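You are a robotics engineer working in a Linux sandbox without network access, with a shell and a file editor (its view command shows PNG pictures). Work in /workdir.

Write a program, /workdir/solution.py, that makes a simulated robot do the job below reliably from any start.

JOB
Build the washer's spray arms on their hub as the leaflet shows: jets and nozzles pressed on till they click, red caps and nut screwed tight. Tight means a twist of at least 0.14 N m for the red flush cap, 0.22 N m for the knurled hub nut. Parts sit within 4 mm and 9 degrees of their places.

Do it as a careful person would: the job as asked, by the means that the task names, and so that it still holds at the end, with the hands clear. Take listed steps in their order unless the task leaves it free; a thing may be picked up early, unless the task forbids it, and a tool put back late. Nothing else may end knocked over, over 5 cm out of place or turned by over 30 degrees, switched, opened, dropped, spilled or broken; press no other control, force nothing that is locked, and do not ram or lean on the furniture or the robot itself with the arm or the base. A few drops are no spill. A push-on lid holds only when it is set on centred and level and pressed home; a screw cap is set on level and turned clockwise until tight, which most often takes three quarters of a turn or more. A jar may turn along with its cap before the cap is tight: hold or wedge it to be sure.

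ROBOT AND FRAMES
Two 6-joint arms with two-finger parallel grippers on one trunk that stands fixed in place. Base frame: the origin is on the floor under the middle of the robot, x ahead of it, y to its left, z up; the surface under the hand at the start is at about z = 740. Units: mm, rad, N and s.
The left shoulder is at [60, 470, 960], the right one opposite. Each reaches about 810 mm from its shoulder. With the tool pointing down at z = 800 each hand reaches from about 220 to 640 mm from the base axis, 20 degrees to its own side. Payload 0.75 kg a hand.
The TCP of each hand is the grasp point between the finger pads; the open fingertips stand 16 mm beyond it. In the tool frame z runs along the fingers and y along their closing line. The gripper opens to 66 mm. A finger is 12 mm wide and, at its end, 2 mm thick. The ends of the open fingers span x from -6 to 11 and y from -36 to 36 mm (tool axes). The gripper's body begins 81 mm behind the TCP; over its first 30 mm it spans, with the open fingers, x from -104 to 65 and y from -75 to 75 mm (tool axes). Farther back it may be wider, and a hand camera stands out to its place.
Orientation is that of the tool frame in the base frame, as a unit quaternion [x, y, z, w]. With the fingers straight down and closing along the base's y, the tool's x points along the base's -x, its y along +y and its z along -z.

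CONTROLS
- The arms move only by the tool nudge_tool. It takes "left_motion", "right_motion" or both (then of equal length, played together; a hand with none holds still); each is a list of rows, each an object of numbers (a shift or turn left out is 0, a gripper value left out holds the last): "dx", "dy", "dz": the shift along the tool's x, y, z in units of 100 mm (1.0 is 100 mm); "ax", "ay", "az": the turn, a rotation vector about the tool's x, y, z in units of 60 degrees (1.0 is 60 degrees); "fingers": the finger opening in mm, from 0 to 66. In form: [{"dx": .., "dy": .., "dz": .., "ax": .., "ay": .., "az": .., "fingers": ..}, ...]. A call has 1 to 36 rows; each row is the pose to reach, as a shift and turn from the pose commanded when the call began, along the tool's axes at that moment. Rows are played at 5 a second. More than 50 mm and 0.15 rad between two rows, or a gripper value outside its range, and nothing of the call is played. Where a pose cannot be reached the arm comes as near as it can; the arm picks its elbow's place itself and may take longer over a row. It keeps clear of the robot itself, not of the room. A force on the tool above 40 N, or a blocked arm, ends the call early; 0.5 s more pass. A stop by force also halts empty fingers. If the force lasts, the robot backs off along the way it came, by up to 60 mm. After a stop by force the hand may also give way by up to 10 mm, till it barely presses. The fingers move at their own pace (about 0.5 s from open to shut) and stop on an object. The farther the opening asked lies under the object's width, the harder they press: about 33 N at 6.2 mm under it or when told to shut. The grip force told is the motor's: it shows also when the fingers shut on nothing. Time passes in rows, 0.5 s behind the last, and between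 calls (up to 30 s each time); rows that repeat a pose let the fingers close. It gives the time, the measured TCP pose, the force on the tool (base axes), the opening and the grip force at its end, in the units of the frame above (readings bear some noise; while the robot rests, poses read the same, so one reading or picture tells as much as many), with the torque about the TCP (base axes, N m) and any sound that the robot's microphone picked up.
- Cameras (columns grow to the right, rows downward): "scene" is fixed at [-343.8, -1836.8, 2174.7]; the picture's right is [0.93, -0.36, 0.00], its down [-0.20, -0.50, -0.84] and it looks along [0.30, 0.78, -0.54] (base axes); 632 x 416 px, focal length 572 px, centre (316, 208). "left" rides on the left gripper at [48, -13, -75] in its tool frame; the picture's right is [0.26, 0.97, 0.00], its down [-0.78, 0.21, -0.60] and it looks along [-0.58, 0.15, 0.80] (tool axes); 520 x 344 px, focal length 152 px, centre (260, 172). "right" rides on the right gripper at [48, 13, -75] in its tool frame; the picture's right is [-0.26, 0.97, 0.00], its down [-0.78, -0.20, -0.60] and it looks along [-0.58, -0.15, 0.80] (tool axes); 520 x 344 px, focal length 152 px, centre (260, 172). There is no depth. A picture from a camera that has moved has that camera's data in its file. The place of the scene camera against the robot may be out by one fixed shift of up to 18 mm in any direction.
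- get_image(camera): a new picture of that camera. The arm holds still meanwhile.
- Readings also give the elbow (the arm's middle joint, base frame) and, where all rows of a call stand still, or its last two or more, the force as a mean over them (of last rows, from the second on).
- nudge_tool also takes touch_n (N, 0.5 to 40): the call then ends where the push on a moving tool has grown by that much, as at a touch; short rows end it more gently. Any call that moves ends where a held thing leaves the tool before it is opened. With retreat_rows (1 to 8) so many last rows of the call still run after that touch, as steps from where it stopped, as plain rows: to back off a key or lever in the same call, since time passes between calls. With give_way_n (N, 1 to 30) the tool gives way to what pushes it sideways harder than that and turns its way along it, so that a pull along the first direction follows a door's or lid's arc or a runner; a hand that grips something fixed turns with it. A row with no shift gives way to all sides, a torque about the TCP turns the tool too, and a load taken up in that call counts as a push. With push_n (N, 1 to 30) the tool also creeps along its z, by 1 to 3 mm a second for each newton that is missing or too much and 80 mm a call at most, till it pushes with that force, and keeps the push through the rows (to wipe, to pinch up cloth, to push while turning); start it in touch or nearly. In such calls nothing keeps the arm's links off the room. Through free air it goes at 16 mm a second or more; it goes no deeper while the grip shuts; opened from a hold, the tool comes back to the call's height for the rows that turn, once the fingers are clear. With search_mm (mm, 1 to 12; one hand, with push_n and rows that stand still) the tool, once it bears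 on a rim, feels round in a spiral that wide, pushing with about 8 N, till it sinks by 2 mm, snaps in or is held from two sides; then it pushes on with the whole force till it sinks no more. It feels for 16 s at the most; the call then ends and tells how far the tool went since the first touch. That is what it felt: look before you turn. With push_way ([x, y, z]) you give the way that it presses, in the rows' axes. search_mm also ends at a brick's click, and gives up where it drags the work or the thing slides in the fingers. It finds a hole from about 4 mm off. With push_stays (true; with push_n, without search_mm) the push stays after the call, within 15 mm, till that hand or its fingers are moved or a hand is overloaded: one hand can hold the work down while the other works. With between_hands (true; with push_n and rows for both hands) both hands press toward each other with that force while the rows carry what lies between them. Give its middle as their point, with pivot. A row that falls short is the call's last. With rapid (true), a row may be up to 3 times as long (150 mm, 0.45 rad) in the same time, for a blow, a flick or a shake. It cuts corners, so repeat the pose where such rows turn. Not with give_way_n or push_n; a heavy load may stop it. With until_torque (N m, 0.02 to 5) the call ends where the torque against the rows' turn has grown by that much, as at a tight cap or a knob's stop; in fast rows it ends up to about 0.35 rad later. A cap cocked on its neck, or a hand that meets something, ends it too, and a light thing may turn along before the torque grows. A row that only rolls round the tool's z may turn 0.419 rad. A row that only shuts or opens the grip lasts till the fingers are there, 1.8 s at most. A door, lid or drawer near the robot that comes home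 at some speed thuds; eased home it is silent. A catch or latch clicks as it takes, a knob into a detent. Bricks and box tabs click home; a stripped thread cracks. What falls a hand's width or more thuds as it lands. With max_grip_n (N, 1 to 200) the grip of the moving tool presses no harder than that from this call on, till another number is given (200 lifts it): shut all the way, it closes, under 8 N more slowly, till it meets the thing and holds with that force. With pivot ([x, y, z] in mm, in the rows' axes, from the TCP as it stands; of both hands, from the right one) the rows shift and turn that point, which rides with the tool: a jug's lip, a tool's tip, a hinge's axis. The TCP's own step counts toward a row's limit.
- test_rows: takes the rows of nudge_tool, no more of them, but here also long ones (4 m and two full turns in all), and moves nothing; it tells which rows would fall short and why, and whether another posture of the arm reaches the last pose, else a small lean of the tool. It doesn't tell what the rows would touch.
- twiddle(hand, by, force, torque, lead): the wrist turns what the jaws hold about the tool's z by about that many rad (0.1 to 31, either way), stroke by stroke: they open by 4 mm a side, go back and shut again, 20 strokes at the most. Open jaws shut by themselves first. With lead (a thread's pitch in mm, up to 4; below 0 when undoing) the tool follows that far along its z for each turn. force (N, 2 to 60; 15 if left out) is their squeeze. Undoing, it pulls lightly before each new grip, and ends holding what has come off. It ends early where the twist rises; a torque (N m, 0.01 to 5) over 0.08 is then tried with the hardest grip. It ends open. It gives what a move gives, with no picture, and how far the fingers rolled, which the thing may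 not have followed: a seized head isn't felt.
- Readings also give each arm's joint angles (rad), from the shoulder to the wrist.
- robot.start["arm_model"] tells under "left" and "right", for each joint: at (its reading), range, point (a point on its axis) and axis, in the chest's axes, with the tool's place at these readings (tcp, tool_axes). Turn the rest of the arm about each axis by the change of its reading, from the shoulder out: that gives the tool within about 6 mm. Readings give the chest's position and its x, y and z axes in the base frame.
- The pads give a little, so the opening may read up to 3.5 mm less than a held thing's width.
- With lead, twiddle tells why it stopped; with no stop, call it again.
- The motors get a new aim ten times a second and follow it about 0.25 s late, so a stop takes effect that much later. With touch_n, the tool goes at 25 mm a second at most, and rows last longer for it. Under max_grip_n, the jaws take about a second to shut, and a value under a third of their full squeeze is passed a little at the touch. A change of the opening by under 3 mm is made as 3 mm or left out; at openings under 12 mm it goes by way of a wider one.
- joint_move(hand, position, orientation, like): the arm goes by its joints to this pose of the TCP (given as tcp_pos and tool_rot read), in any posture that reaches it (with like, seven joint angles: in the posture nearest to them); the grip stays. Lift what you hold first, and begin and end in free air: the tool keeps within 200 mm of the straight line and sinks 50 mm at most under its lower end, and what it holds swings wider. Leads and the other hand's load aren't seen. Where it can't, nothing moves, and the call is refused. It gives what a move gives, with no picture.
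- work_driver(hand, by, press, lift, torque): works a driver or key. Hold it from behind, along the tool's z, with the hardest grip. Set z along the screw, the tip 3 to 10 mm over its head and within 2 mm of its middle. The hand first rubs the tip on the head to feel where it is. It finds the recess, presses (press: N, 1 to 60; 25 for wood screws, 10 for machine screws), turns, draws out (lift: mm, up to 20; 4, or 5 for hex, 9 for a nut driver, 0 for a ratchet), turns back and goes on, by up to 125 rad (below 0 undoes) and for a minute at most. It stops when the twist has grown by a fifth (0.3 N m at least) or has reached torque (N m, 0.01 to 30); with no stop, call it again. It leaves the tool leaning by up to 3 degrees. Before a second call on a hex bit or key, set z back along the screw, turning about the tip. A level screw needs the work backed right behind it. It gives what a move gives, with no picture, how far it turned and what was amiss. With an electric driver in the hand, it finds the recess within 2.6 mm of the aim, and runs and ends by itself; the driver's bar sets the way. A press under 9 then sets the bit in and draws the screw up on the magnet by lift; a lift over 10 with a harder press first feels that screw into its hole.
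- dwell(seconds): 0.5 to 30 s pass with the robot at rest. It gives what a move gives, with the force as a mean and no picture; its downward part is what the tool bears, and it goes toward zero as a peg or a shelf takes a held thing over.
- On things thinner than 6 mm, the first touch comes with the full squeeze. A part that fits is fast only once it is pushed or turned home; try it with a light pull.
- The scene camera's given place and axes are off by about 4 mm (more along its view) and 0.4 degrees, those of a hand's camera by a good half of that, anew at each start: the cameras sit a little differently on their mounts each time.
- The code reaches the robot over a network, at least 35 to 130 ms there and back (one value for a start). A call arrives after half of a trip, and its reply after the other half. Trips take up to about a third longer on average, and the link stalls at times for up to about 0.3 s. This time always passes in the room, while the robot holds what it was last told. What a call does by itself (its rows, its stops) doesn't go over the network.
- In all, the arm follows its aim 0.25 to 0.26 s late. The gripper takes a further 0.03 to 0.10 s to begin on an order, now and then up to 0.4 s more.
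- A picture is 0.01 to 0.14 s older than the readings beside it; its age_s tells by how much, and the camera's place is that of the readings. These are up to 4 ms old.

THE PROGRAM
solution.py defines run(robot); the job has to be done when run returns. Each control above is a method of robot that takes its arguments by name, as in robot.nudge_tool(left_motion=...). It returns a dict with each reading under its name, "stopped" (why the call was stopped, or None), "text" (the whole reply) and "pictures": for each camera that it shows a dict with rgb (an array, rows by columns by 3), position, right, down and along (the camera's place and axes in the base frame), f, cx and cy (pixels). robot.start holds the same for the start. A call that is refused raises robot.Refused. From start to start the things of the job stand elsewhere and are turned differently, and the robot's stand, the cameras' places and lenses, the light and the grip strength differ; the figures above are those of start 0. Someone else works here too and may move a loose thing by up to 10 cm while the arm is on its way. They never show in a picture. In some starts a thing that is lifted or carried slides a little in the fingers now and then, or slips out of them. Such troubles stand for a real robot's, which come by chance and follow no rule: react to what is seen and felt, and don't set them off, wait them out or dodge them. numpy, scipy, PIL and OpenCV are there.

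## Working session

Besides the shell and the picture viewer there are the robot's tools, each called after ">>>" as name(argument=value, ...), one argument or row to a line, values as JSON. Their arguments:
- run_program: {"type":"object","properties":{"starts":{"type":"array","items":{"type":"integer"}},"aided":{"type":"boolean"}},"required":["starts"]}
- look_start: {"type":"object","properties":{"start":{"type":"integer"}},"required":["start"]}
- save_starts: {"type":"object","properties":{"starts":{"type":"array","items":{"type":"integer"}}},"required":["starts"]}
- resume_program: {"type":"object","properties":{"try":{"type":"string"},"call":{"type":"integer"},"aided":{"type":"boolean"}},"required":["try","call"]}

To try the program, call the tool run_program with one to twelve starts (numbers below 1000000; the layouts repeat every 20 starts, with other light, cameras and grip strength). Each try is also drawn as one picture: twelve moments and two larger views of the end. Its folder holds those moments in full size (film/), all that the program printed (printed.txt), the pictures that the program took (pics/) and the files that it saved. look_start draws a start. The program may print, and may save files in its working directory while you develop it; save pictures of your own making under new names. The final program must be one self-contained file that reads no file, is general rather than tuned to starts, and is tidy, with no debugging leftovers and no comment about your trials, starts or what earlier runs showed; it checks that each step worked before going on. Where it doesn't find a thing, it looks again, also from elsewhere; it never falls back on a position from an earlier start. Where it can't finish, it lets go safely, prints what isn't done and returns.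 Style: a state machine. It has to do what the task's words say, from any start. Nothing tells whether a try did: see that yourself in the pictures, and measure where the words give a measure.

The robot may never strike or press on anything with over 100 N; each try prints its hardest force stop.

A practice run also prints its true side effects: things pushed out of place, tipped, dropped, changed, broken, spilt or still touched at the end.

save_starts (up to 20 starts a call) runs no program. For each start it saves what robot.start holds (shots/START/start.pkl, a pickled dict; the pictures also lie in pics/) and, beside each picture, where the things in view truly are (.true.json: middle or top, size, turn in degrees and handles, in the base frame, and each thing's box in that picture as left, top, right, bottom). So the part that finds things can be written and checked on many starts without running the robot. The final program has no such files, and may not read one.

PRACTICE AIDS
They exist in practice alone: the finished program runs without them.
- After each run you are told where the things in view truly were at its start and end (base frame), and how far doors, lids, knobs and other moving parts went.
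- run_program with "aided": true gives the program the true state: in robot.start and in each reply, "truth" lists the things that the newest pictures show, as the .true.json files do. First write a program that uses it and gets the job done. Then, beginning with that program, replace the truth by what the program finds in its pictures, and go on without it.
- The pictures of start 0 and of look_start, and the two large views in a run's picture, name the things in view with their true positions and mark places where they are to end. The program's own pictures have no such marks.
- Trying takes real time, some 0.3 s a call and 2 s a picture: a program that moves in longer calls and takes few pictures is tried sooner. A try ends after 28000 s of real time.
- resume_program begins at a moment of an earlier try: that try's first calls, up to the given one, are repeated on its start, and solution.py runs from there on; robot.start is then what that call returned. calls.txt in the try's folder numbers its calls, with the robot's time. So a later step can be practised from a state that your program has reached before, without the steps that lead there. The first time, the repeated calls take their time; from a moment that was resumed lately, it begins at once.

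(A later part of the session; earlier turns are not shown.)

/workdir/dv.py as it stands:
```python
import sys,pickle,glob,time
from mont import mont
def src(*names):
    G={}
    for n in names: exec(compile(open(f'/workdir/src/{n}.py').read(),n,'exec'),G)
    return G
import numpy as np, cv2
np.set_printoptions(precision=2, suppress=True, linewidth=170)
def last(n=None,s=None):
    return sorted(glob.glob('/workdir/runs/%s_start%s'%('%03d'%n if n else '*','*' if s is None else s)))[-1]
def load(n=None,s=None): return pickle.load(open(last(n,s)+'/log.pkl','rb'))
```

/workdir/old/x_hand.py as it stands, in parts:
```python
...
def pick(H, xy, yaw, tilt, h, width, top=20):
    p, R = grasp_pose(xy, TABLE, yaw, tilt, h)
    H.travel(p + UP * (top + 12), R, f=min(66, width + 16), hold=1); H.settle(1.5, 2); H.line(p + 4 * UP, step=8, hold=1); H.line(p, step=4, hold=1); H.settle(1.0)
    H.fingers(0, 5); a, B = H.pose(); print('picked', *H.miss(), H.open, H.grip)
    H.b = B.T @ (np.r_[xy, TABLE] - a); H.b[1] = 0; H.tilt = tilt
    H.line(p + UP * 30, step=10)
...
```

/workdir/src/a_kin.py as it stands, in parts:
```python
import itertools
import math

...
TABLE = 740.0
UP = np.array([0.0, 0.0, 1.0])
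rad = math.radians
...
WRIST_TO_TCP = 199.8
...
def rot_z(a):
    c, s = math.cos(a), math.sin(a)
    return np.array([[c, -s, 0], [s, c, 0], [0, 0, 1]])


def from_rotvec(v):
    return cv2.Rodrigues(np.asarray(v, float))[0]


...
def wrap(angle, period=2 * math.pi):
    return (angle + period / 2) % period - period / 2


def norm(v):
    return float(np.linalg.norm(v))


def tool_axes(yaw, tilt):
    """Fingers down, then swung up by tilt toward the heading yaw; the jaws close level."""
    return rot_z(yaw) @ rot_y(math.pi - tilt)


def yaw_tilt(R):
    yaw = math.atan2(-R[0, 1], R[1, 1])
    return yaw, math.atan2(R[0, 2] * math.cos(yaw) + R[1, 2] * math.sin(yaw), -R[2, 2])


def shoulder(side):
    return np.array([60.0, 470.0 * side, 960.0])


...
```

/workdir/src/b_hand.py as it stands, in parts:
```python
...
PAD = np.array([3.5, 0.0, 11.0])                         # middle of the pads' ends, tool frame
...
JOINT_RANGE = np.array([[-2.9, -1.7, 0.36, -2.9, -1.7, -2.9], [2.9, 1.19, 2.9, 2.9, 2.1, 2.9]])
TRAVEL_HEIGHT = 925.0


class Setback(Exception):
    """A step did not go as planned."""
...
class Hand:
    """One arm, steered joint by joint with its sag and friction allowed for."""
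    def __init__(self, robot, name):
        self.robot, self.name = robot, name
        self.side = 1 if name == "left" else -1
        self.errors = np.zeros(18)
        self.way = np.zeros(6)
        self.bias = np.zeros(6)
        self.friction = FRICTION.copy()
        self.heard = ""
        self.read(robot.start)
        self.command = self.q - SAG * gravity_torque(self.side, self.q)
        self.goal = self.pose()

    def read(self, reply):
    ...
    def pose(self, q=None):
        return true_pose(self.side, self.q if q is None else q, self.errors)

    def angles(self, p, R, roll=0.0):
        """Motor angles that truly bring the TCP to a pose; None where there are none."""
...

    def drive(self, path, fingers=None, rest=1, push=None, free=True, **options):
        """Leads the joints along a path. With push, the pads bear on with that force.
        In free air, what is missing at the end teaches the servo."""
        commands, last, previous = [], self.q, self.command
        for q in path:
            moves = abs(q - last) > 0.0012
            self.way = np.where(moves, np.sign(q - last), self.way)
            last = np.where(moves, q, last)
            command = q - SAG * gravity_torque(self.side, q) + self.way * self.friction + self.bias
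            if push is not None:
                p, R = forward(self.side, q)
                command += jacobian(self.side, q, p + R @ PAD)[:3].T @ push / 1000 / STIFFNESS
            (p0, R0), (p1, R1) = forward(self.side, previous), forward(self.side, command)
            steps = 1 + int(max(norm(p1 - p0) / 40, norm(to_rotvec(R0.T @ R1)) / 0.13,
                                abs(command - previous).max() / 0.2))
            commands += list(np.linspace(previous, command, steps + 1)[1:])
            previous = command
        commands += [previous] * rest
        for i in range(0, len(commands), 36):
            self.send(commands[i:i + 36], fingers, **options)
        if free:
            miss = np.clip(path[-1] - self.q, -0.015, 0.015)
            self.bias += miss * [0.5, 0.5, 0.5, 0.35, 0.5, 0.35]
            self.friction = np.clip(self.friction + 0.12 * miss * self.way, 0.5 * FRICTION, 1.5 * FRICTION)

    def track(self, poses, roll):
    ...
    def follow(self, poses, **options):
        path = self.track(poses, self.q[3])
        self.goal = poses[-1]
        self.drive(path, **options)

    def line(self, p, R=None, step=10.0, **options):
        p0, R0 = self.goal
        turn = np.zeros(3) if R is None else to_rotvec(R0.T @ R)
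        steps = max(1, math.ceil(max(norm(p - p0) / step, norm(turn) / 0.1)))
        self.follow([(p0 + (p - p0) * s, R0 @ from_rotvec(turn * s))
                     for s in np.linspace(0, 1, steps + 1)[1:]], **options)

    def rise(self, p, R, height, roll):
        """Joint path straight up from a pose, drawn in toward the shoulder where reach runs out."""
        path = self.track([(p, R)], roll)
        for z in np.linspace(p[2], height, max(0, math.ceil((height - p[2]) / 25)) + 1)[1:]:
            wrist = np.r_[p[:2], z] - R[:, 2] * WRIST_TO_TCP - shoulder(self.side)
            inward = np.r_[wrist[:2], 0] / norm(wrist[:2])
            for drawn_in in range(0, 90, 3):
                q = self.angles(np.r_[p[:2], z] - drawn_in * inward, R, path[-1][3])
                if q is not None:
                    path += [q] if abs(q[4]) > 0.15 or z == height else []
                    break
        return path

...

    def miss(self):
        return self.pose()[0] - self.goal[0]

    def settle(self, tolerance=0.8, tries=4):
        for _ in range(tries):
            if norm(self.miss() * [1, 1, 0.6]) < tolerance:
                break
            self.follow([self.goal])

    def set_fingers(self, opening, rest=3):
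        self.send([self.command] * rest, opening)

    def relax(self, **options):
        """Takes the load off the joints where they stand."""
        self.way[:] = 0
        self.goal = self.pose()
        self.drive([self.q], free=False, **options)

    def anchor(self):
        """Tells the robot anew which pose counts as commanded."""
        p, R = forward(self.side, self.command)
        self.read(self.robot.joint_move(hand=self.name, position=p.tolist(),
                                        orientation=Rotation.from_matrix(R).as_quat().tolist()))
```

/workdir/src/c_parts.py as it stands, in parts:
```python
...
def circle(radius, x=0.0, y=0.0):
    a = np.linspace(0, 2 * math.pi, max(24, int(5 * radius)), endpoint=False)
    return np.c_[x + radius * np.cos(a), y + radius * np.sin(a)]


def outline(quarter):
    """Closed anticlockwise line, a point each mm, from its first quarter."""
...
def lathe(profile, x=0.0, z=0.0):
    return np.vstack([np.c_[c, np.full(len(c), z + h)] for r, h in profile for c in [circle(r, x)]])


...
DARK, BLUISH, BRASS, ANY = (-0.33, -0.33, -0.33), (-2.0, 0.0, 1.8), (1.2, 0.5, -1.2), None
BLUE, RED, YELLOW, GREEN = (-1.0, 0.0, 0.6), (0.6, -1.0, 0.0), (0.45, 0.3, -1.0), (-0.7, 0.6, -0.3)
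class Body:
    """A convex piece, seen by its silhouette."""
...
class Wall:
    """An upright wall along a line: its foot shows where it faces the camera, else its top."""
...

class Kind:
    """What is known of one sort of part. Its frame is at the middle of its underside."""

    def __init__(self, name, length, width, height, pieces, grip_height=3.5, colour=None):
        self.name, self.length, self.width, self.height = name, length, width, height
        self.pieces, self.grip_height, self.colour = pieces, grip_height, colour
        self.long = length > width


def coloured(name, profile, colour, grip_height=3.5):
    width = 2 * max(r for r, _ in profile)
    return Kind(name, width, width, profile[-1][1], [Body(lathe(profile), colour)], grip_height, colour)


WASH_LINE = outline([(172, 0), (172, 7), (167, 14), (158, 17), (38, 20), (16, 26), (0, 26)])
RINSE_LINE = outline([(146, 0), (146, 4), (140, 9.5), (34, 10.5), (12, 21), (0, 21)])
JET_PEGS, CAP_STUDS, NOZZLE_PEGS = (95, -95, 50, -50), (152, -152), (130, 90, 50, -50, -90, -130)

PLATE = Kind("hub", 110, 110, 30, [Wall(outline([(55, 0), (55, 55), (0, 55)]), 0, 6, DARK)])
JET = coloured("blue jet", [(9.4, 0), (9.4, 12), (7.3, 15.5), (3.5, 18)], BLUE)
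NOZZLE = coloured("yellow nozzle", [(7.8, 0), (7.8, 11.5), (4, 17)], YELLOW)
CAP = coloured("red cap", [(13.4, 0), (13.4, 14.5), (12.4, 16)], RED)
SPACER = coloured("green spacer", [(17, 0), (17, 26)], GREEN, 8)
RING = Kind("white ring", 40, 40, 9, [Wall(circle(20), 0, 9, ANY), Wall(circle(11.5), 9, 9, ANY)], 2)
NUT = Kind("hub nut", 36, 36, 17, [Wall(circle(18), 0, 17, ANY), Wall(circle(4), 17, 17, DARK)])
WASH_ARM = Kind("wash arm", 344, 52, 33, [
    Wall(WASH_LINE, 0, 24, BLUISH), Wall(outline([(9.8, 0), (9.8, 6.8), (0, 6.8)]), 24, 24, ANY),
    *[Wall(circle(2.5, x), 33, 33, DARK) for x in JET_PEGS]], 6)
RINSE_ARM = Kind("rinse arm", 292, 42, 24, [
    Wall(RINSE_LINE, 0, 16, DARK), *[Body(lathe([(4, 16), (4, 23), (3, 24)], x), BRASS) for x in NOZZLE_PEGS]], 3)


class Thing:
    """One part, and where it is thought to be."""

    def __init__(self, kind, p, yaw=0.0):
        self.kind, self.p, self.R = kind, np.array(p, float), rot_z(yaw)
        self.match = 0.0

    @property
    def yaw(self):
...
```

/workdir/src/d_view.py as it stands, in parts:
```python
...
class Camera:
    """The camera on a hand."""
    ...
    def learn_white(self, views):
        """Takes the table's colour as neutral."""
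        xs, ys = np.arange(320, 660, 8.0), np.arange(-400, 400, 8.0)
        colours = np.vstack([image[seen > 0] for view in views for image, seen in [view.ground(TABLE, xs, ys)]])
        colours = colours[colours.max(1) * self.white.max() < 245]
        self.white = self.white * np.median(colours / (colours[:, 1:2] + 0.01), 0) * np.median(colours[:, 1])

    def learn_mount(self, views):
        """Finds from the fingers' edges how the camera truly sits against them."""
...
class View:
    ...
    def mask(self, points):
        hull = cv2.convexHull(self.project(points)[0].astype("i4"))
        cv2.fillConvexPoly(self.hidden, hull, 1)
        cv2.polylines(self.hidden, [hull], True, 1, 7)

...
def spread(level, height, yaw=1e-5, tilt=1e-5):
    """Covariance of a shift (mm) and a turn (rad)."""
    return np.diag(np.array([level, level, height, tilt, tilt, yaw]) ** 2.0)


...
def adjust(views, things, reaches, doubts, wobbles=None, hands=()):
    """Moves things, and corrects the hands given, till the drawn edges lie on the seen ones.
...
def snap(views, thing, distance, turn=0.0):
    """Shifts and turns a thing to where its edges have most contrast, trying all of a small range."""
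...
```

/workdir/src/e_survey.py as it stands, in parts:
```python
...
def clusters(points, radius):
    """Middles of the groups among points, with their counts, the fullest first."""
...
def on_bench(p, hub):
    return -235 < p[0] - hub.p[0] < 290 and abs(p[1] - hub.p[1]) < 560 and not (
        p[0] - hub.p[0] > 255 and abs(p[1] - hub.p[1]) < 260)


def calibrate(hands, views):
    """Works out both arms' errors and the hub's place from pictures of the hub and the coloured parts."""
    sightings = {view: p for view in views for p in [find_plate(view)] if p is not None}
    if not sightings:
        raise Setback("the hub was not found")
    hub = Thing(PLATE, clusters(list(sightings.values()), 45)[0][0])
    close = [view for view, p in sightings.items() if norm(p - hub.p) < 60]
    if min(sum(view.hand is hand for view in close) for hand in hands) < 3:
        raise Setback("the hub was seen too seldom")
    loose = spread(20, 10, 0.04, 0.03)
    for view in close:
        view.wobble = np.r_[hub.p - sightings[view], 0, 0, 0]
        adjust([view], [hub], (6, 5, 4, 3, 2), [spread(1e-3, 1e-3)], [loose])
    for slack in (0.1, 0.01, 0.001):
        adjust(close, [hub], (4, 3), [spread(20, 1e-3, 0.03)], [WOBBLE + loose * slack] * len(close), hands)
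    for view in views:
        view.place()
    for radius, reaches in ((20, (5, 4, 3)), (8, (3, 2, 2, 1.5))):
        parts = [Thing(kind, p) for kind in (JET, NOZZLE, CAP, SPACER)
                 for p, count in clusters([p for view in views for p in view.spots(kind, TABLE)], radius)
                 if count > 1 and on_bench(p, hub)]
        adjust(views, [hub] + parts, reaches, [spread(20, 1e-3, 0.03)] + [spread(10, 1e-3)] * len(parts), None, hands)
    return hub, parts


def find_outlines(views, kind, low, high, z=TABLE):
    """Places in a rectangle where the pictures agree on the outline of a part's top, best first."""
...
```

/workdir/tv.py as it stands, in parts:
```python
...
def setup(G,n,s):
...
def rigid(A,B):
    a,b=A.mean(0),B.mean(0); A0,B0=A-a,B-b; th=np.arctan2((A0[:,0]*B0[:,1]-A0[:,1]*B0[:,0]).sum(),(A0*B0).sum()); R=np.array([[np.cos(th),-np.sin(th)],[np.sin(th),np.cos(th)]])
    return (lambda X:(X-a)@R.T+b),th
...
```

```bash
cd /workdir && python3 - <<'E'
s=open('src/c_parts.py').read()
a=s.index('class Kind:'); 
s=s[:a]+'''class Kind:
    """What is known of one sort of part. Its frame is at the middle of its underside.
    pieces are what the cameras see; blocks, as (x, half length, half width, rounding, top), the room it takes."""

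    def __init__(self, name, length, width, height, pieces, blocks=None, grip_height=3.5, colour=None):
        self.name, self.length, self.width, self.height = name, length, width, height
        self.pieces, self.grip_height, self.colour = pieces, grip_height, colour
        self.blocks = np.array(blocks or [(0, 0, 0, width / 2, height)], float)
        self.long = length > width
        self.jaws = min(66.0, width + 16.0)
        rim = pieces[0].line[::10] if self.long else circle(width / 2)[::int(width / 4)]
        self.underside = np.c_[rim, np.zeros(len(rim))]
        self.hull = np.vstack([self.underside, self.underside + UP * self.blocks[0, 4]])


def coloured(name, profile, colour, grip_height=3.5):
    width = 2 * max(r for r, _ in profile)
    return Kind(name, width, width, profile[-1][1], [Body(lathe(profile), colour)], None, grip_height, colour)


WASH_LINE = outline([(172, 0), (172, 7), (167, 14), (158, 17), (38, 20), (16, 26), (0, 26)])
RINSE_LINE = outline([(146, 0), (146, 4), (140, 9.5), (34, 10.5), (12, 21), (0, 21)])
JET_PEGS, CAP_STUDS, NOZZLE_PEGS = (50, -50, 95, -95), (152, -152), (130, 90, 50, -50, -90, -130)
SHAFT_TOP, STUD_TOP = 115.0, 129.0

HUB = Kind("hub", 110, 110, STUD_TOP, [Wall(outline([(55, 0), (55, 55), (0, 55)]), 0, 6, DARK)],
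           [(0, 55, 55, 0, 11), (0, 0, 0, 27, 30), (0, 6, 9, 0, SHAFT_TOP), (0, 0, 0, 4, STUD_TOP)])
JET = coloured("blue jet", [(9.4, 0), (9.4, 12), (7.3, 15.5), (3.5, 18)], BLUE)
NOZZLE = coloured("yellow nozzle", [(7.8, 0), (7.8, 11.5), (4, 17)], YELLOW)
CAP = coloured("red cap", [(13.4, 0), (13.4, 14.5), (12.4, 16)], RED)
SPACER = coloured("green spacer", [(17, 0), (17, 26)], GREEN, 8)
RING = Kind("white ring", 40, 40, 9, [Wall(circle(20), 0, 9, ANY), Wall(circle(11.5), 9, 9, ANY)], None, 2)
NUT = Kind("hub nut", 36, 36, 17, [Wall(circle(18), 0, 17, ANY), Wall(circle(4), 17, 17, DARK)])
WASH_ARM = Kind("wash arm", 344, 52, 33,
                [Wall(WASH_LINE, 0, 24, BLUISH), Wall(outline([(9.8, 0), (9.8, 6.8), (0, 6.8)]), 24, 24, ANY),
                 *[Wall(circle(2.5, x), 33, 33, DARK) for x in JET_PEGS]],
                [(0, 154, 0, 19, 24), (0, 14, 0, 26, 24), *[(x, 0, 0, 5.5, 33) for x in JET_PEGS + CAP_STUDS]], 6)
RINSE_ARM = Kind("rinse arm", 292, 42, 24,
                 [Wall(RINSE_LINE, 0, 16, DARK),
                  *[Body(lathe([(4, 16), (4, 23), (3, 24)], x), BRASS) for x in NOZZLE_PEGS]],
                 [(0, 136, 0, 10.5, 16), (0, 6, 0, 21, 16), *[(x, 0, 0, 4, 24) for x in NOZZLE_PEGS]], 3)


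class Thing:
    """One part, and where it is thought to be."""

    def __init__(self, kind, p, yaw=0.0):
        self.kind, self.p, self.R = kind, np.array(p, float), rot_z(yaw)
        self.match = 0.0

    @property
    def yaw(self):
        return math.atan2(self.R[1, 0], self.R[0, 0])

    def at(self, points):
        return np.asarray(points, float) @ self.R.T + self.p

    def blocks(self):
        """Rows of x, y, the cosine and sine of the turn, half length, half width, rounding and top."""
        own, way = self.kind.blocks, np.array([math.cos(self.yaw), math.sin(self.yaw)])
        return np.c_[self.p[:2] + own[:, :1] * way, np.tile(way, (len(own), 1)), own[:, 1:4], self.p[2] + own[:, 4]]


def gaps(points, blocks):
    """Level and upright distances from each point to each block, negative inside."""
    dx, dy = points[:, :1] - blocks[:, 0], points[:, 1:2] - blocks[:, 1]
    along = np.maximum(abs(dx * blocks[:, 2] + dy * blocks[:, 3]) - blocks[:, 4], 0)
    across = np.maximum(abs(dy * blocks[:, 2] - dx * blocks[:, 3]) - blocks[:, 5], 0)
    return np.hypot(along, across) - blocks[:, 6], points[:, 2:] - blocks[:, 7]


def blocks_of(things):
    return np.vstack([thing.blocks() for thing in things] + [[(1e4, 0, 1, 0, 0, 0, 0, 0)]])


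def room_around(thing, others):
    """The level distance from a thing to the nearest of some others."""
    return gaps(thing.at(np.vstack([thing.kind.underside, [0, 0, 0]])), blocks_of(others))[0].min()
'''
open('src/c_parts.py','w').write(s)
s=open('src/e_survey.py').read().replace('PLATE','HUB'); open('src/e_survey.py','w').write(s)
s=open('src/b_hand.py').read()
a=s.index('    def rise('); b=s.index('    def miss(')
s=s[:a]+'''    def within_reach(self, p, R):
        """The position nearest to p, toward the shoulder, that the hand reaches with these axes."""
        wrist = (p - R[:, 2] * WRIST_TO_TCP - shoulder(self.side)) * [1, 1, 0]
        for drawn_in in range(0, 120, 3):
            if self.angles(p - drawn_in * wrist / norm(wrist), R) is not None:
                return p - drawn_in * wrist / norm(wrist)
        return p

    def rise(self, p, R, by, roll):
        """Joint path straight up from a pose, as far as the reach allows."""
        path = self.track([(p, R)], roll)
        for dz in np.linspace(0, by, math.ceil(by / 25) + 1)[1:]:
            q = self.angles(self.within_reach(p + UP * dz, R), R, path[-1][3])
            if q is not None and (abs(q[4]) > 0.15 or dz == by):
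                path.append(q)
        return path

    def travel(self, p, R, shortfall, **options):
        """Goes up, across by the joints, and straight down to a pose.
        shortfall(p, R) tells how much higher the hand has to be to pass a pose safely."""
        up = self.rise(*self.goal, shortfall(*self.goal), self.q[3])
        down = self.rise(p, R, shortfall(p, R), 0.0)[::-1]
        steps = math.ceil(max(abs(down[0] - up[-1]) * [25, 25, 18, 9, 12, 9]))
        across = np.linspace(up[-1], down[0], steps + 1)[1:-1]
        for _ in range(2):
            poses = [self.pose(q) for q in across]
            lifts = np.array([shortfall(*pose) for pose in poses])
            for i, q in enumerate(across):
                lift = max(lifts - 18 * np.maximum(abs(np.arange(len(lifts)) - i) - 1, 0))
                q[1] -= lift / max(norm((poses[i][0] - shoulder(self.side))[:2]), 250)
        self.goal = p, R
        self.drive(up[1:] + list(across) + down, **options)

'''+s[b:]
s=s.replace("TRAVEL_HEIGHT = 925.0\n","")
open('src/b_hand.py','w').write(s)
E
cat > src/f_plan.py <<'E'


# ---------------------------------------------------------------- choosing grips

TILTS = [rad(t) for t in (0, 12, 24, 35, 44, 50, 55)]
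SWINGS = [rad(s) for s in (0, 15, -15, 30, -30, 45, -45, 60, -60, 80, -80, 100, -100, 125, -125, 150, -150)]


def grid(xs, ys, zs):
    return np.array(list(itertools.product(xs, ys, zs)), float)


def finger_points():
    """Points on one finger; y counts from its inner face."""
    sections = []
    for z in (16, 10, 3, -5, -14, -24, -35, -47, -60):
        back, front, outer = (np.interp(-z, (-16, 0, 20, 38, 62), sizes) for sizes in (
            (-1, -6, -14, -28, -28), (8.6, 11, 16, 28, 28), (2.5, 9.5, 18, 27, 30)))
        sections.append(grid(np.linspace(back, front, 3 if z > -10 else 5), np.linspace(0, outer, 2 if z > -10 else 3), [z]))
    return np.vstack(sections)


FINGER = finger_points()
GRIPPER = np.vstack([
    grid((-20, -7, 7, 20), np.linspace(-76, 76, 13), [-73]), grid((-20, 20), np.linspace(-76, 76, 13), [-96]),
    *[grid([x], (-24, -12, 0, 12, 24), [z]) for x, z in ((33, -85), (45, -75), (55, -69), (66, -79), (52, -92))],
    grid(np.linspace(-115, -35, 6), (-30, -15, 0, 15, 30), [-95]),
    grid([25], (-35, -18, 0, 18, 35), np.linspace(-110, -240, 9))])


@functools.lru_cache(maxsize=None)
def hand_points(opening):
    finger = FINGER + [0, opening / 2, 0]
    return np.vstack([finger, finger * [1, -1, 1], GRIPPER])


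class Hold:
    """How a part sits in a hand: its place and its axes in the tool frame."""

    def __init__(self, hand, kind, tilt):
        self.hand, self.kind, self.tilt = hand, kind, tilt
        R = tool_axes(0, tilt)
        lowest = 16 * math.cos(tilt) + max(8.6 * math.sin(tilt), -math.sin(tilt))
        self.p, self.R = R.T @ [(R @ PAD)[0], 0, -kind.grip_height - lowest], R.T

    def tool_pose(self, p, heading):
        """Where the tool is when the part stands upright at p."""
        R = rot_z(heading) @ self.R.T
        return p - R @ self.p, R

    def part_pose(self, p, R):
        return p + R @ self.p, R @ self.R

    def cost(self, p, heading, blocks, lift):
        """How awkward it is to have the part at p, coming straight down from lift above it."""
        tcp, R = self.tool_pose(p, heading)
        low = self.hand.angles(tcp, R)
        high = low if low is None else self.hand.angles(tcp + UP * lift, R, low[3])
        if high is None or low[4] * high[4] < 0 or min(abs(low[4]), abs(high[4])) < 0.2:
            return math.inf
        level, upright = gaps(hand_points(self.kind.jaws) @ R.T + tcp, blocks)
        clearance = np.hypot(np.maximum(level, 0), 3 * np.maximum(upright, 0)).min()
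        if clearance < 3:
            return math.inf
        return ((max(0, 16 - clearance) / 5) ** 2 + (wrap(heading - self.hand.azimuth(p)) / 1.2) ** 2
                + (max(0, 0.8 - high[2]) / 0.3) ** 2 + (max(0, 0.5 - abs(low[4])) / 0.25) ** 2
                + (low[3] / 1.5) ** 2 + (self.tilt / 0.7) ** 2)

    def best_heading(self, place, blocks, lift=30.0, sweep=0.0):
        """Cost and heading of the best way to have the part at a place, and to turn it clockwise by sweep."""
        blocks = blocks[gaps(place.p[None], blocks)[0][0] < 260]
        azimuth = self.hand.azimuth(place.p)
        headings = (place.yaw, place.yaw + math.pi) if self.kind.long else [azimuth + swing for swing in SWINGS]
        best = math.inf, azimuth
        for heading in headings:
            cost = 0.0
            for turned in np.linspace(0, sweep, math.ceil(sweep / 0.4) + 1):
                cost = max(cost, self.cost(place.p, heading - turned, blocks, lift))
                if cost >= best[0]:
                    break
            best = min(best, (cost, heading))
        return best


class Move(NamedTuple):
    """One way to take a part from where it is to a place."""
    cost: float
    hold: Hold = None
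    pick_heading: float = 0.0
    place: Thing = None
    place_heading: float = 0.0


def cheapest(moves):
    return min(moves, key=lambda move: move.cost, default=Move(math.inf))


class Options:
    """For each hand and tilt, the best way to have a part at one place."""

    def __init__(self, hands, place, blocks, lift=30.0, sweep=0.0):
        self.place, self.ways = place, {}
        for hand in hands:
            if norm((place.p - shoulder(hand.side))[:2]) < 790:
                for tilt in TILTS:
                    self.ways[hand, tilt] = Hold(hand, place.kind, tilt).best_heading(place, blocks, lift, sweep)

    def cost(self):
        return min((cost for cost, _ in self.ways.values()), default=math.inf)

    def move_to(self, goal):
        return cheapest(Move(cost + goal.ways[key][0], Hold(key[0], self.place.kind, key[1]), heading,
                             goal.place, goal.ways[key][1]) for key, (cost, heading) in self.ways.items() if key in goal.ways)
E
sed -i '1i import functools' src/a_kin.py; sed -i 's/^import math$/import math\nfrom typing import NamedTuple/' src/a_kin.py
cat > src/g_job.py <<'E'


# ---------------------------------------------------------------- the job

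# Poses of the left hand (x, y, z, heading, tilt) that show the hub and its half of the bench.
SURVEY_POSES = ((330, 120, 960, -60, 0), (400, 60, 940, -30, 20), (380, -40, 930, -80, 30), (470, 120, 920, -95, 45),
                (470, 160, 960, -70, 5), (560, 110, 930, -25, 35), (430, 180, 920, 5, 45), (570, 300, 950, -60, 10),
                (620, 450, 940, 10, 15), (450, 360, 960, 40, 0), (450, 560, 960, -10, -10), (310, 480, 960, 30, -5),
                (300, 280, 950, -20, -15))
SEARCH_STEPS = [(0, 0)] + [(r * math.cos(a), r * math.sin(a)) for r, count in ((1.4, 6), (2.8, 10))
                           for a in np.arange(count) * 2 * math.pi / count]
ATTEMPTS = 6


class Seat:
    """A place in the assembly: on the hub, or along the arm that sits in the seat host."""

    def __init__(self, kind, height, entry, host=None, offset=0.0, turn=0.0):
        self.kind, self.height, self.entry = kind, height, entry
        self.host, self.offset, self.turn = host, offset, turn
        self.part, self.done, self.failures = None, False, 0

    def on(self, carrier):
        return Thing(self.kind, carrier.at([self.offset, 0, self.height]), carrier.yaw + self.turn)


def leaflet():
    """The seats in the order in which the leaflet fills them."""
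    wash, rinse = Seat(WASH_ARM, 39, SHAFT_TOP, turn=math.pi / 2), Seat(RINSE_ARM, 89, SHAFT_TOP)
    return [Seat(RING, 30, SHAFT_TOP), wash, *[Seat(JET, 24, 33, wash, x) for x in JET_PEGS],
            *[Seat(CAP, 24, 33, wash, x) for x in CAP_STUDS], Seat(SPACER, 63, SHAFT_TOP), rinse,
            *[Seat(NOZZLE, 16, 24, rinse, x) for x in NOZZLE_PEGS], Seat(RING, 105, SHAFT_TOP), Seat(NUT, 114, STUD_TOP)]


class Job:
    """The state machine. Each state is a method that returns the next state, or None at the end."""

    def __init__(self, robot):
        self.robot = robot
        self.hands = [Hand(robot, "left"), Hand(robot, "right")]
        self.cameras = {hand: Camera(hand) for hand in self.hands}
        self.hand = self.hands[0]
        self.seats = leaflet()
        self.seat = self.seats[0]
        self.hub, self.loose = None, []
        self.part = self.move = self.hold = None

    def run(self):
        state = self.survey
        while state:
            try:
                state = state()
            except (Setback, self.robot.Refused) as trouble:
                print(f"{self.seat.kind.name}: {trouble}")
                state = self.recover

    # ------------------------------------------------------------ what is where

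    def carrier(self, seat):
        return seat.host.part if seat.host else self.hub

    def straight_place(self, seat):
        return seat.on(seat.host.on(self.hub) if seat.host else self.hub)

    def mounted(self):
        return [seat.part for seat in self.seats if seat.part]

    def obstacles(self, without=None):
        """The blocks that a hand has to keep clear of: parts, hub, leaflet and the robot's own stand."""
        stand = [(0, 0, 1, 0, 185, 650, 0, 840)]
        if self.hub is None:
            return np.array(stand + [(600, 0, 1, 0, 400, 800, 0, TABLE + STUD_TOP)], float)
        x, y = self.hub.p[:2]
        card = [(x + 350 + back, y, 1, 0, 100, 270, 0, TABLE + top) for back, top in ((0, 60), (35, 130), (70, 200), (105, 280))]
        things = [thing for thing in [self.hub] + self.loose + self.mounted() if thing is not without]
        return np.vstack([blocks_of(things), card, stand])

    # ------------------------------------------------------------ getting about

    def go(self, p, R, **options):
        """Takes the working hand to a pose, no higher over the bench than it has to."""
        points = hand_points(66)[::3]
        if self.hold:
            points = np.vstack([points, self.hold.kind.underside @ self.hold.R.T + self.hold.p])
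        blocks = self.obstacles(self.part if self.hold else None)

        def shortfall(tcp, axes):
            level, upright = gaps(points @ axes.T + tcp, blocks)
            lowest = (points @ axes[2]).min() + tcp[2]
            return max(0.0, TABLE + 35 - lowest, (22 - upright - 3 * np.maximum(level - 35, 0)).max())

        self.hand.travel(self.hand.within_reach(p, R), R, shortfall, **options)

    def park(self):
        self.go(np.array([300.0, 520.0 * self.hand.side, 1000.0]), tool_axes(0, 0))

    def use(self, hand):
        if hand is not self.hand:
            self.park()
            self.hand = hand

    def shoot(self):
        return self.cameras[self.hand].shoot()

    def carry(self, p, heading, **options):
        self.hand.line(*self.hold.tool_pose(p, heading), **options)

    def held_at(self):
        return self.hold.part_pose(*self.hand.pose())[0]

    def let_go(self):
        """Opens the fingers and draws them up past the part."""
        kind, self.hold = self.hold.kind, None
        self.hand.relax(rest=0)
        self.hand.set_fingers(kind.jaws)
        p, R = self.hand.goal
        self.hand.line(self.hand.within_reach(p + UP * (kind.height + 12), R), step=8)

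    # ------------------------------------------------------------ states

    def survey(self):
        views = []
        for self.hand in self.hands:
            self.hand.anchor()
            self.hand.set_fingers(66, 1)
            self.park()
        for hand in self.hands[::-1]:
            self.use(hand)
            own = []
            for x, y, z, heading, tilt in SURVEY_POSES:
                self.go(np.array([x, y * hand.side, z], float), tool_axes(rad(heading) * hand.side, rad(tilt)), rest=2)
                own.append(self.shoot())
            self.cameras[hand].learn_white(own)
            self.cameras[hand].learn_mount(own[:6])
            views += own
        self.hub = calibrate(self.hands, views)
        for hand in self.hands:
            hand.goal = hand.pose()
        self.loose = take_stock(views, self.hub, [], [seat.kind for seat in self.seats])
        return self.choose

    def choose(self):
        """Picks the next seat, a part for it and a way to bring it there."""
        self.seat = seat = next((seat for seat in self.seats if not seat.done), None)
        if seat is None:
            self.seat = self.seats[-1]
            return self.finish
        if seat.kind.long and self.clear_the_way():
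            return self.fetch
        parts = [part for part in self.loose if part.kind is seat.kind]
        if not parts:
            raise Setback("none is in sight")
        lift = max(seat.entry + 20 - seat.height, 30)
        goal = Options(self.hands, seat.on(self.carrier(seat)), self.obstacles(), lift, rad(45) * (seat.kind in (CAP, NUT)))
        picks = {part: Options(self.hands, part, self.obstacles(part)) for part in parts}
        moves = {part: picks[part].move_to(goal) for part in parts}
        self.part = min(parts, key=lambda part: (moves[part].cost, picks[part].cost()))
        self.move = moves[self.part]
        if self.move.cost > 14 + goal.cost():
            self.move = cheapest([self.move, self.by_way_of_bench(picks[self.part], goal)])
        if self.move.cost == math.inf:
            raise Setback("no hand can bring it to its place")
        return self.fetch

    def free_places(self, part):
        """Places on the bench with room for a part, also once both arms are on the hub."""
        others = [thing for thing in [self.hub] + self.loose if thing is not part]
        arms = [self.straight_place(seat) for seat in self.seats if seat.kind.long and seat.kind is not part.kind]
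        places = []
        for x, y in itertools.product(np.arange(-185, 130, 35), np.arange(-400, 401, 40)):
            for yaw in np.arange(0, math.pi, rad(15)) if part.kind.long else [0.0]:
                place = Thing(part.kind, self.hub.at([x, y, 0]), yaw)
                rim = place.at(part.kind.underside) - self.hub.p
                if rim[:, 0].max() < 220 and abs(rim[:, 1]).max() < 500 and norm(place.p - part.p) > 30:
                    above = self.mounted() if part.kind.long else arms
                    place.match = min(room_around(place, others), room_around(place, above), 45)
                    places += [place] * (place.match > 14)
        return places

    def by_way_of_bench(self, pick, goal=None):
        """A move that puts a part down where it is easy to take, for goal if one is given."""
        takers = [hand for (hand, _), (cost, _) in (goal or pick).ways.items() if cost < (goal or pick).cost() + 2]
        givers = [hand for (hand, _), (cost, _) in pick.ways.items() if cost < pick.cost() + 2]

        def unhandiness(place):
            reach = [min(self.wrist_reach(hand, place) for hand in hands or self.hands) for hands in (givers, takers)]
            return max(*reach, 430) - 2 * place.match

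        moves = []
        for place in sorted(self.free_places(pick.place), key=unhandiness)[:24 if pick.place.kind.long else 6]:
            there = Options(self.hands, place, self.obstacles(pick.place))
            move = pick.move_to(there)
            moves.append(move._replace(cost=move.cost + 4 + (there.move_to(goal).cost if goal else there.cost())))
        return cheapest(moves)

    @staticmethod
    def wrist_reach(hand, place):
        """How far from the shoulder the wrist is when the hand, somewhat tilted, takes a part."""
        away = (place.p - shoulder(hand.side))[:2]
        if not place.kind.long:
            return norm(away) - 110
        return min(norm(away + sign * 110 * place.R[:2, 0]) for sign in (1, -1))

    def clear_the_way(self):
        """Plans to move a loose part that would be out of reach once the next arm is on the hub."""
        arm = self.straight_place(self.seat)
        for part in self.loose:
            if part.kind is not arm.kind and room_around(part, [arm]) < 70:
                blocks = np.vstack([self.obstacles(part), arm.blocks()])
                if room_around(part, [arm]) < 8 or Options(self.hands, part, blocks).cost() > 8:
                    self.part, self.move = part, self.by_way_of_bench(Options(self.hands, part, self.obstacles(part)))
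                    if self.move.cost < math.inf:
                        return True
        return False

    def fetch(self):
        """Looks at the part from two heights, takes it and lifts it."""
        part, hold, hand = self.part, self.move.hold, self.move.hold.hand
        kind, planned = part.kind, Thing(part.kind, part.p, part.yaw)
        self.use(hand)

        def heading():
            turned = wrap(part.yaw - planned.yaw, math.pi) if kind.long else 0.0
            return self.move.pick_heading + turned

        views = []
        for height in (kind.height + 55, kind.height + 14):
            self.go(*hold.tool_pose(part.p + UP * height, heading()), fingers=kind.jaws, rest=2) if not views else \
                hand.line(*hold.tool_pose(part.p + UP * height, heading()), rest=2)
            views.append(self.shoot())
            if not sight(views, part):
                self.loose.remove(part)
                return self.search
            if norm(part.p - planned.p) > 8 or abs(heading() - self.move.pick_heading) > 0.1:
                return self.choose
        hand.line(*hold.tool_pose(part.p + UP * 5, heading()), step=6)
        hand.line(*hold.tool_pose(part.p, heading()), step=3)
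        hand.settle(1.0, 3)
        hand.set_fingers(0, 5)
        if not kind.width - 4 < hand.opening < kind.width + 1.5:
            raise Setback(f"the fingers shut to {hand.opening:.0f} mm")
        tcp, R = hand.pose()
        hold.p = R.T @ (part.p - tcp) * [1, 0, 1]
        self.hold = hold
        hand.relax(rest=0)
        hand.line(hand.goal[0] + UP * 15, step=5, rest=0)
        return self.put_down if self.move.place.p[2] < TABLE + 5 else self.line_up

    def look_at_load(self):
        """Takes a picture, reads from it how the part sits in the fingers, and blanks the part out."""
        view, hold = self.shoot(), self.hold
        tcp, R = view.tool
        part = Thing(hold.kind, tcp)
        part.p, part.R = hold.part_pose(tcp, R)
        axes = block_diag(R, R)
        doubt = axes @ np.diag(np.array([1.2, 0.5, 2.0, 0.015, 0.05, 0.015]) ** 2) @ axes.T
        adjust([view], [part], (6, 4, 3, 2, 1.5), [doubt], [WOBBLE * 1e-4])
        if part.match < 0.4:
            raise Setback("it does not sit in the fingers as it should")
        hold.p, hold.R = R.T @ (part.p - tcp), R.T @ part.R
        view.mask(part.at(hold.kind.hull))
        return view

    def put_down(self):
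        place, heading = self.move.place, self.move.place_heading
        self.go(*self.hold.tool_pose(place.p + UP * 25, heading), rest=2)
        self.look_at_load()
        self.carry(place.p + UP * 5, heading, step=6)
        self.carry(place.p - UP * 1.5, heading, step=2, free=False)
        self.part.p, self.part.R = np.r_[self.held_at()[:2], TABLE], rot_z(heading)
        self.let_go()
        return self.choose

    def line_up(self):
        """Looks at the seat from two heights and centres the part over it."""
        seat, hand, heading = self.seat, self.hand, self.move.place_heading
        carrier = self.carrier(seat)
        local = Thing(carrier.kind, carrier.p, carrier.yaw)
        top = (seat.entry if seat.host else STUD_TOP) - seat.height
        views = []
        for height in (42, 14):
            p, R = self.hold.tool_pose(seat.on(local).p + UP * (top + height), heading)
            self.go(p, R, rest=2) if not views else hand.line(hand.within_reach(p, R), R, rest=2)
            views.append(self.look_at_load())
            local = measure_carrier(views, carrier, self.hub)
        if seat.host:
            carrier.R = local.R
        self.place = seat.on(local)
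        return {JET: self.press, NOZZLE: self.press, CAP: self.start_thread, NUT: self.start_thread}.get(seat.kind, self.slide_on)

    def enter(self, depth):
        """Lowers the part over the top of its seat by depth, feeling round if it lands on the rim."""
        seat, heading = self.seat, self.move.place_heading
        mouth = self.place.p + UP * (seat.entry - seat.height)
        for step in SEARCH_STEPS:
            over = mouth + [*step, 0]
            self.carry(over + UP * 4, heading, step=4)
            self.hand.settle(0.6)
            self.carry(over - UP * depth, heading, step=2, rest=2, free=False)
            if self.held_at()[2] < mouth[2] - 0.45 * depth:
                self.place.p[:2] = over[:2]
                return
        raise Setback("it does not go on")

    def slide_on(self):
        """Leads a ring, an arm or the spacer down the shaft."""
        heading, bottom = self.move.place_heading, self.place.p
        self.enter(9)
        for _ in range(12):
            z = self.held_at()[2]
            if z < bottom[2] + 2:
                break
            self.carry(np.r_[bottom[:2], max(z - 14, bottom[2] - 1.5)], heading, step=3.5, free=False)
            if self.held_at()[2] > z - 1.5:
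                break
        self.let_go()
        self.install()
        seen = Thing(self.part.kind, self.part.p, self.part.yaw)
        adjust([self.shoot()], [seen], (5, 3, 2, 1.5), [spread(1, 3, 0.04 if seen.kind.long else 1e-5)])
        self.part.R = seen.R
        self.seat.done = True
        return self.choose

    def install(self):
        place = self.seat.on(self.carrier(self.seat))
        self.part.p, self.part.R, self.seat.part = place.p, place.R, self.part
        self.loose.remove(self.part)

    def bear_down(self, newtons, heading, lead=0.5, turn=0.0):
        """Pushes the held part onto its seat, following the arm as it tips, and turns it clockwise by turn."""
        place, seat = self.place, self.seat
        lever = np.r_[(place.p - self.hub.p)[:2], 0]
        z = max(self.held_at()[2] - lead, place.p[2] - 4 - 0.13 * abs(seat.offset))
        tip = np.clip((place.p[2] + 1 - z) / (abs(seat.offset) - 10), 0, 0.11) if seat.host else 0.0
        tipped = from_rotvec(np.cross(UP, lever) / (norm(lever) + 1e-9) * tip)
        pivot = np.r_[self.hub.p[:2], place.p[2] - 8]
        poses = []
        for turned in np.linspace(0, turn, math.ceil(turn / 0.1) + 1)[turn > 0:]:
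            R = tipped @ self.hold.tool_pose(place.p, heading - turned)[1]
            poses.append((np.r_[(pivot + tipped @ (place.p - pivot))[:2], z] - R @ self.hold.p, R))
        self.hand.follow(poses, push=-tipped @ UP * newtons, rest=2, free=False, way=None if turn else [0, 1, 0, 0, 0, 0])

    def press(self):
        """Presses a jet or a nozzle on till it clicks."""
        hand, heading, place = self.hand, self.move.place_heading, self.place
        self.carry(place.p + UP * (self.seat.entry - self.seat.height + 4), heading, step=4)
        hand.settle(0.6)
        self.carry(place.p + UP, heading, step=2, free=False)
        hand.heard = ""
        for newtons in (3, 3, 3, 3, 7, 11, 15, 19, 23, 27):
            self.bear_down(newtons, heading, 2.0 if newtons == 3 else 0.5)
            if "snap" in hand.heard:
                break
        else:
            raise Setback("it did not click")
        self.straighten(heading)
        self.install()
        self.seat.done = True
        return self.choose

    def straighten(self, heading):
        """Leads an arm back, by the part held on it, to lie level and straight, and lets go."""
        self.carry(self.place.p, heading, step=3, free=False)
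        straight = self.straight_place(self.seat).p
        across = self.seat.host.on(self.hub).R[:, 1]
        self.carry(self.place.p + across * (across @ (straight - self.place.p)), heading, step=3, free=False)
        self.seat.host.part.R = self.seat.host.on(self.hub).R
        self.let_go()

    def start_thread(self):
        """Sets a cap or the nut on its stud and gives it a first turn."""
        heading = self.move.place_heading
        self.enter(7)
        self.bear_down(6, heading, 1.0)
        self.bear_down(6, heading, 1.0, rad(45))
        self.seated = self.held_at()[2]
        self.let_go()
        self.install()
        return self.tighten

    def plan_strokes(self):
        """The hold, first heading and sweep that turn the seated part best."""
        place, blocks = self.seat.on(self.carrier(self.seat)), self.obstacles(self.seat.part)
        plans = []
        for sweep in (rad(150), rad(100), rad(50)):
            for (hand, tilt), (cost, heading) in Options(self.hands, place, blocks, 20, sweep).ways.items():
                plans.append((cost + 6 / sweep + (hand is not self.hand), Hold(hand, place.kind, tilt), heading, sweep))
        cost, *plan = min(plans, key=lambda plan: plan[0])
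        if cost == math.inf:
            raise Setback("no hand can turn it")
        return plan

    def tighten(self):
        """Turns a cap or the nut stroke by stroke till the fingers slip on it."""
        seat = self.seat
        hold, first, sweep = self.plan_strokes()
        hand, carrier = hold.hand, self.carrier(seat)
        self.use(hand)
        self.go(*hold.tool_pose(seat.part.p + UP * 50, first), fingers=seat.kind.jaws, rest=2)
        self.place = seat.on(measure_carrier([self.shoot()], carrier, self.hub))
        piece, twists = rad(25), []
        proud = 7.0 if seat.kind is NUT else 1.0
        heading = first
        while len(twists) * piece < 2 * math.pi * (11 if seat.kind is NUT else 7):
            grip_at = self.place.p + UP * max(0.0, proud - len(twists) * piece / (2 * math.pi) * 1.25)
            if twists:
                hand.relax(rest=0, fingers=seat.kind.jaws)
                hand.set_fingers(seat.kind.jaws, 1)
                hand.follow([hold.tool_pose(grip_at, h) for h in np.linspace(heading, first, math.ceil((first - heading) / 0.12) + 1)])
            else:
                hand.line(*hold.tool_pose(grip_at, first), step=6)
            hand.settle(1.2, 2)
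            hand.set_fingers(0, 2)
            if abs(hand.opening - seat.kind.width + 1) > 3:
                raise Setback(f"the fingers shut to {hand.opening:.0f} mm")
            self.hold, heading = hold, first
            for _ in range(round(sweep / piece)):
                self.bear_down(5, heading, 1.0, piece)
                heading -= piece
                twists.append(hand.torque[2])
                if twists[-1] > 0.22:
                    break
            self.hold = None
            self.twists = twists
            if len(twists) > 8 and np.mean(twists[-5:]) > 0.24 and min(twists[-5:]) > 0.15:
                self.hold = hold
                self.straighten(heading) if seat.host else self.let_go()
                seat.done = True
                return self.choose
        raise Setback("it does not get tight")

    def search(self):
        """Looks for a part that is not where it was."""
        near = self.part.p
        views = []
        for swing in (0, 50, -50):
            R = tool_axes(self.hand.azimuth(near) + rad(swing), rad(10))
            self.go(np.r_[near[:2], TABLE + 190] - 60 * rot_z(yaw_tilt(R)[0])[:, 0], R, fingers=66, rest=2)
            views.append(self.shoot())
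        found = take_stock(views, self.hub, self.loose + self.mounted(), [self.part.kind])
        if not found:
            raise Setback("it was not found again")
        self.loose += found
        return self.choose

    def recover(self):
        return self.finish

    def finish(self):
        if self.hold:
            self.let_go()
        self.park()
        missing = [seat.kind.name for seat in self.seats if not seat.done]
        print("Not done: " + ", ".join(missing) if missing else "The spray arms are built.")


def run(robot):
    Job(robot).run()
E
python3 - <<'E'
s=open('/workdir/src/e_survey.py').read()
s=s.replace("    return hub, parts\n","    return hub\n")
s+='''

def sight(views, thing):
    """Fits a part lying on the bench to pictures taken near it; False if it is not there."""
    seen = Thing(thing.kind, thing.p, thing.yaw)
    snap(views[:1], seen, 8, 0.05 * seen.kind.long)
    adjust(views, [seen], (3, 2, 1.5), [spread(4, 0.7, 0.05 if seen.kind.long else 1e-5)], wobbles_of(views))
    thing.match = seen.match
    if seen.match > 0.5:
        thing.p, thing.R = seen.p, seen.R
    return seen.match > 0.5


def wobbles_of(views):
    """The last picture is the measure, since the hand goes on from there."""
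    return [WOBBLE * 0.5] * (len(views) - 1) + [WOBBLE * 0.02]


def measure_carrier(views, carrier, hub):
    """The hub, or an arm on it, as pictures taken over one of its seats show it."""
    seen = Thing(carrier.kind, carrier.p, carrier.yaw)
    if carrier is hub:
        adjust(views, [seen], (2.5, 2, 1.5), [spread(0.7, 0.5, 0.003)], wobbles_of(views))
        return seen
    snap(views[:1], seen, 1.0, 0.09)
    adjust(views, [seen], (3, 2, 1.5), [spread(1.2, 0.8, 0.05, 0.004)], wobbles_of(views))
    if seen.match < 0.4:
        raise Setback(f"the {carrier.kind.name} is not seen on the hub")
    return seen


def take_stock(views, hub, known, wanted):
    """Finds on the bench as many parts of each kind as wanted lists, apart from the known ones."""
    found = []
    low, high = hub.p[:2] + [-230, -550], hub.p[:2] + [290, 550]
    for kind in (WASH_ARM, RINSE_ARM, JET, NOZZLE, CAP, SPACER, RING, NUT):
        if kind not in wanted:
            continue
        if kind.colour:
            spots = [p for view in views for p in view.spots(kind, TABLE)]
            candidates = [Thing(kind, p) for p, _ in clusters(spots, 9)]
        else:
            candidates = find_outlines(views, kind, low, high)
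        least = 0.55 if kind.long else 0.25
        taken = 0
        for thing in candidates:
            if taken == wanted.count(kind) or not on_bench(thing.p, hub) or not (kind.colour or thing.match > least):
                continue
            if gaps(thing.p[None], blocks_of([hub] + [other for other in known + found if other.p[2] < TABLE + 5]))[0].min() < 4:
                continue
            adjust(views, [thing], (3, 2, 1.5), [spread(4, 1e-3, 0.05 if kind.long else 1e-5)], [WOBBLE * 1e-3] * len(views))
            if thing.match > 0.5:
                found.append(thing)
                taken += 1
    return found
'''
open('/workdir/src/e_survey.py','w').write(s)
s=open('/workdir/src/b_hand.py').read()
s=s.replace("push=None, free=True, **options):","push=None, free=True, way=None, **options):").replace("            self.way = np.where(moves, np.sign(q - last), self.way)\n","            self.way = np.where(moves, np.sign(q - last), self.way) if way is None else np.array(way, float)\n")
s=s.replace("""        self.way[:] = 0
        self.goal = self.pose()
        self.drive([self.q], free=False, **options)""","""        self.goal = self.pose()
        self.drive([self.q], free=False, way=np.zeros(6), **options)""")
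open('/workdir/src/b_hand.py','w').write(s)
E
cat > tv3.py <<'E'
from tv import *
G=src('a_kin','b_hand','c_parts','d_view','e_survey','f_plan','g_job')
n=int(sys.argv[1])
for s in map(int,sys.argv[2:]):
    H,C,V,T=setup(G,n,s); t1=time.time(); hub=G['calibrate'](list(H.values()),V); t2=time.time()
    parts=G['take_stock'](V,hub,[],[x.kind for x in G['leaflet']()])
    A=np.array([t.p[:2] for t in parts]); B=np.array([near(T,t)['centre'][:2] for t in parts]); ok=np.linalg.norm(A-B,axis=1)<25; f,th=rigid(A[ok],B[ok]); e=np.linalg.norm(f(A)-B,axis=1)
    print(s,'hub',f(hub.p[:2]).round(),'n',len(parts),ok.sum(),'err %.1f %.1f'%(np.median(e),e[ok].max()),' '.join('%s %.1f/%.2f'%(t.kind.name.split()[0],x,t.match) for t,x in zip(parts,e) if not t.kind.colour),'t %.1f %.1f'%(t2-t1,time.time()-t2))
    pickle.dump((f(hub.p[:2]),[(t.kind.name,f(t.p[:2]),t.yaw) for t in parts]),open(f'v/lay{s}.pkl','wb'))
E
python3 tv3.py 21 0 1 2 3 4 5 6 7 8 9
```

```text
0 hub [471. 100.] n 18 18 err 0.6 1.4 wash 0.3/0.94 rinse 0.1/0.92 white 0.8/0.89 white 0.7/0.84 hub 1.4/0.67 t 1.5 6.8
1 hub [420.  50.] n 18 18 err 0.7 1.5 wash 0.1/0.85 rinse 0.4/0.92 white 0.6/0.97 white 0.3/0.86 hub 0.9/0.73 t 1.6 6.7
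2 hub [471. -51.] n 18 18 err 0.6 1.6 wash 0.4/0.88 rinse 1.2/0.78 white 0.4/0.89 white 0.9/0.89 hub 0.4/0.61 t 1.7 6.3
3 hub [470.   0.] n 18 18 err 0.6 1.1 wash 1.1/0.84 rinse 0.2/0.93 white 0.6/0.92 white 0.5/0.85 hub 0.7/0.61 t 1.7 6.6
4 hub [470.   0.] n 18 18 err 0.4 1.0 wash 0.4/0.77 rinse 1.0/0.94 white 0.4/0.90 white 0.3/0.85 hub 0.9/0.68 t 1.6 6.3
5 hub [470. -50.] n 18 18 err 0.5 1.9 wash 1.3/0.96 rinse 1.4/0.87 white 1.9/0.79 white 0.2/0.85 hub 0.5/0.63 t 1.6 6.2
6 hub [520. -50.] n 18 18 err 1.0 1.7 wash 1.3/0.90 rinse 1.4/0.92 white 0.7/0.78 white 0.9/0.82 hub 1.7/0.54 t 1.7 6.4
7 hub [470. 100.] n 18 18 err 0.5 0.9 wash 0.6/0.90 rinse 0.7/0.93 white 0.9/0.90 white 0.7/0.90 hub 0.7/0.67 t 1.6 6.5
8 hub [470. -50.] n 18 18 err 0.6 1.5 wash 1.3/0.85 rinse 0.7/0.93 white 0.5/0.94 white 1.5/0.82 hub 1.1/0.67 t 1.6 6.4
9 hub [470.  -0.] n 18 18 err 0.6 1.5 wash 0.6/0.87 rinse 0.5/0.84 white 0.8/0.88 white 1.3/0.87 hub 0.5/0.61 t 1.6 6.4
```

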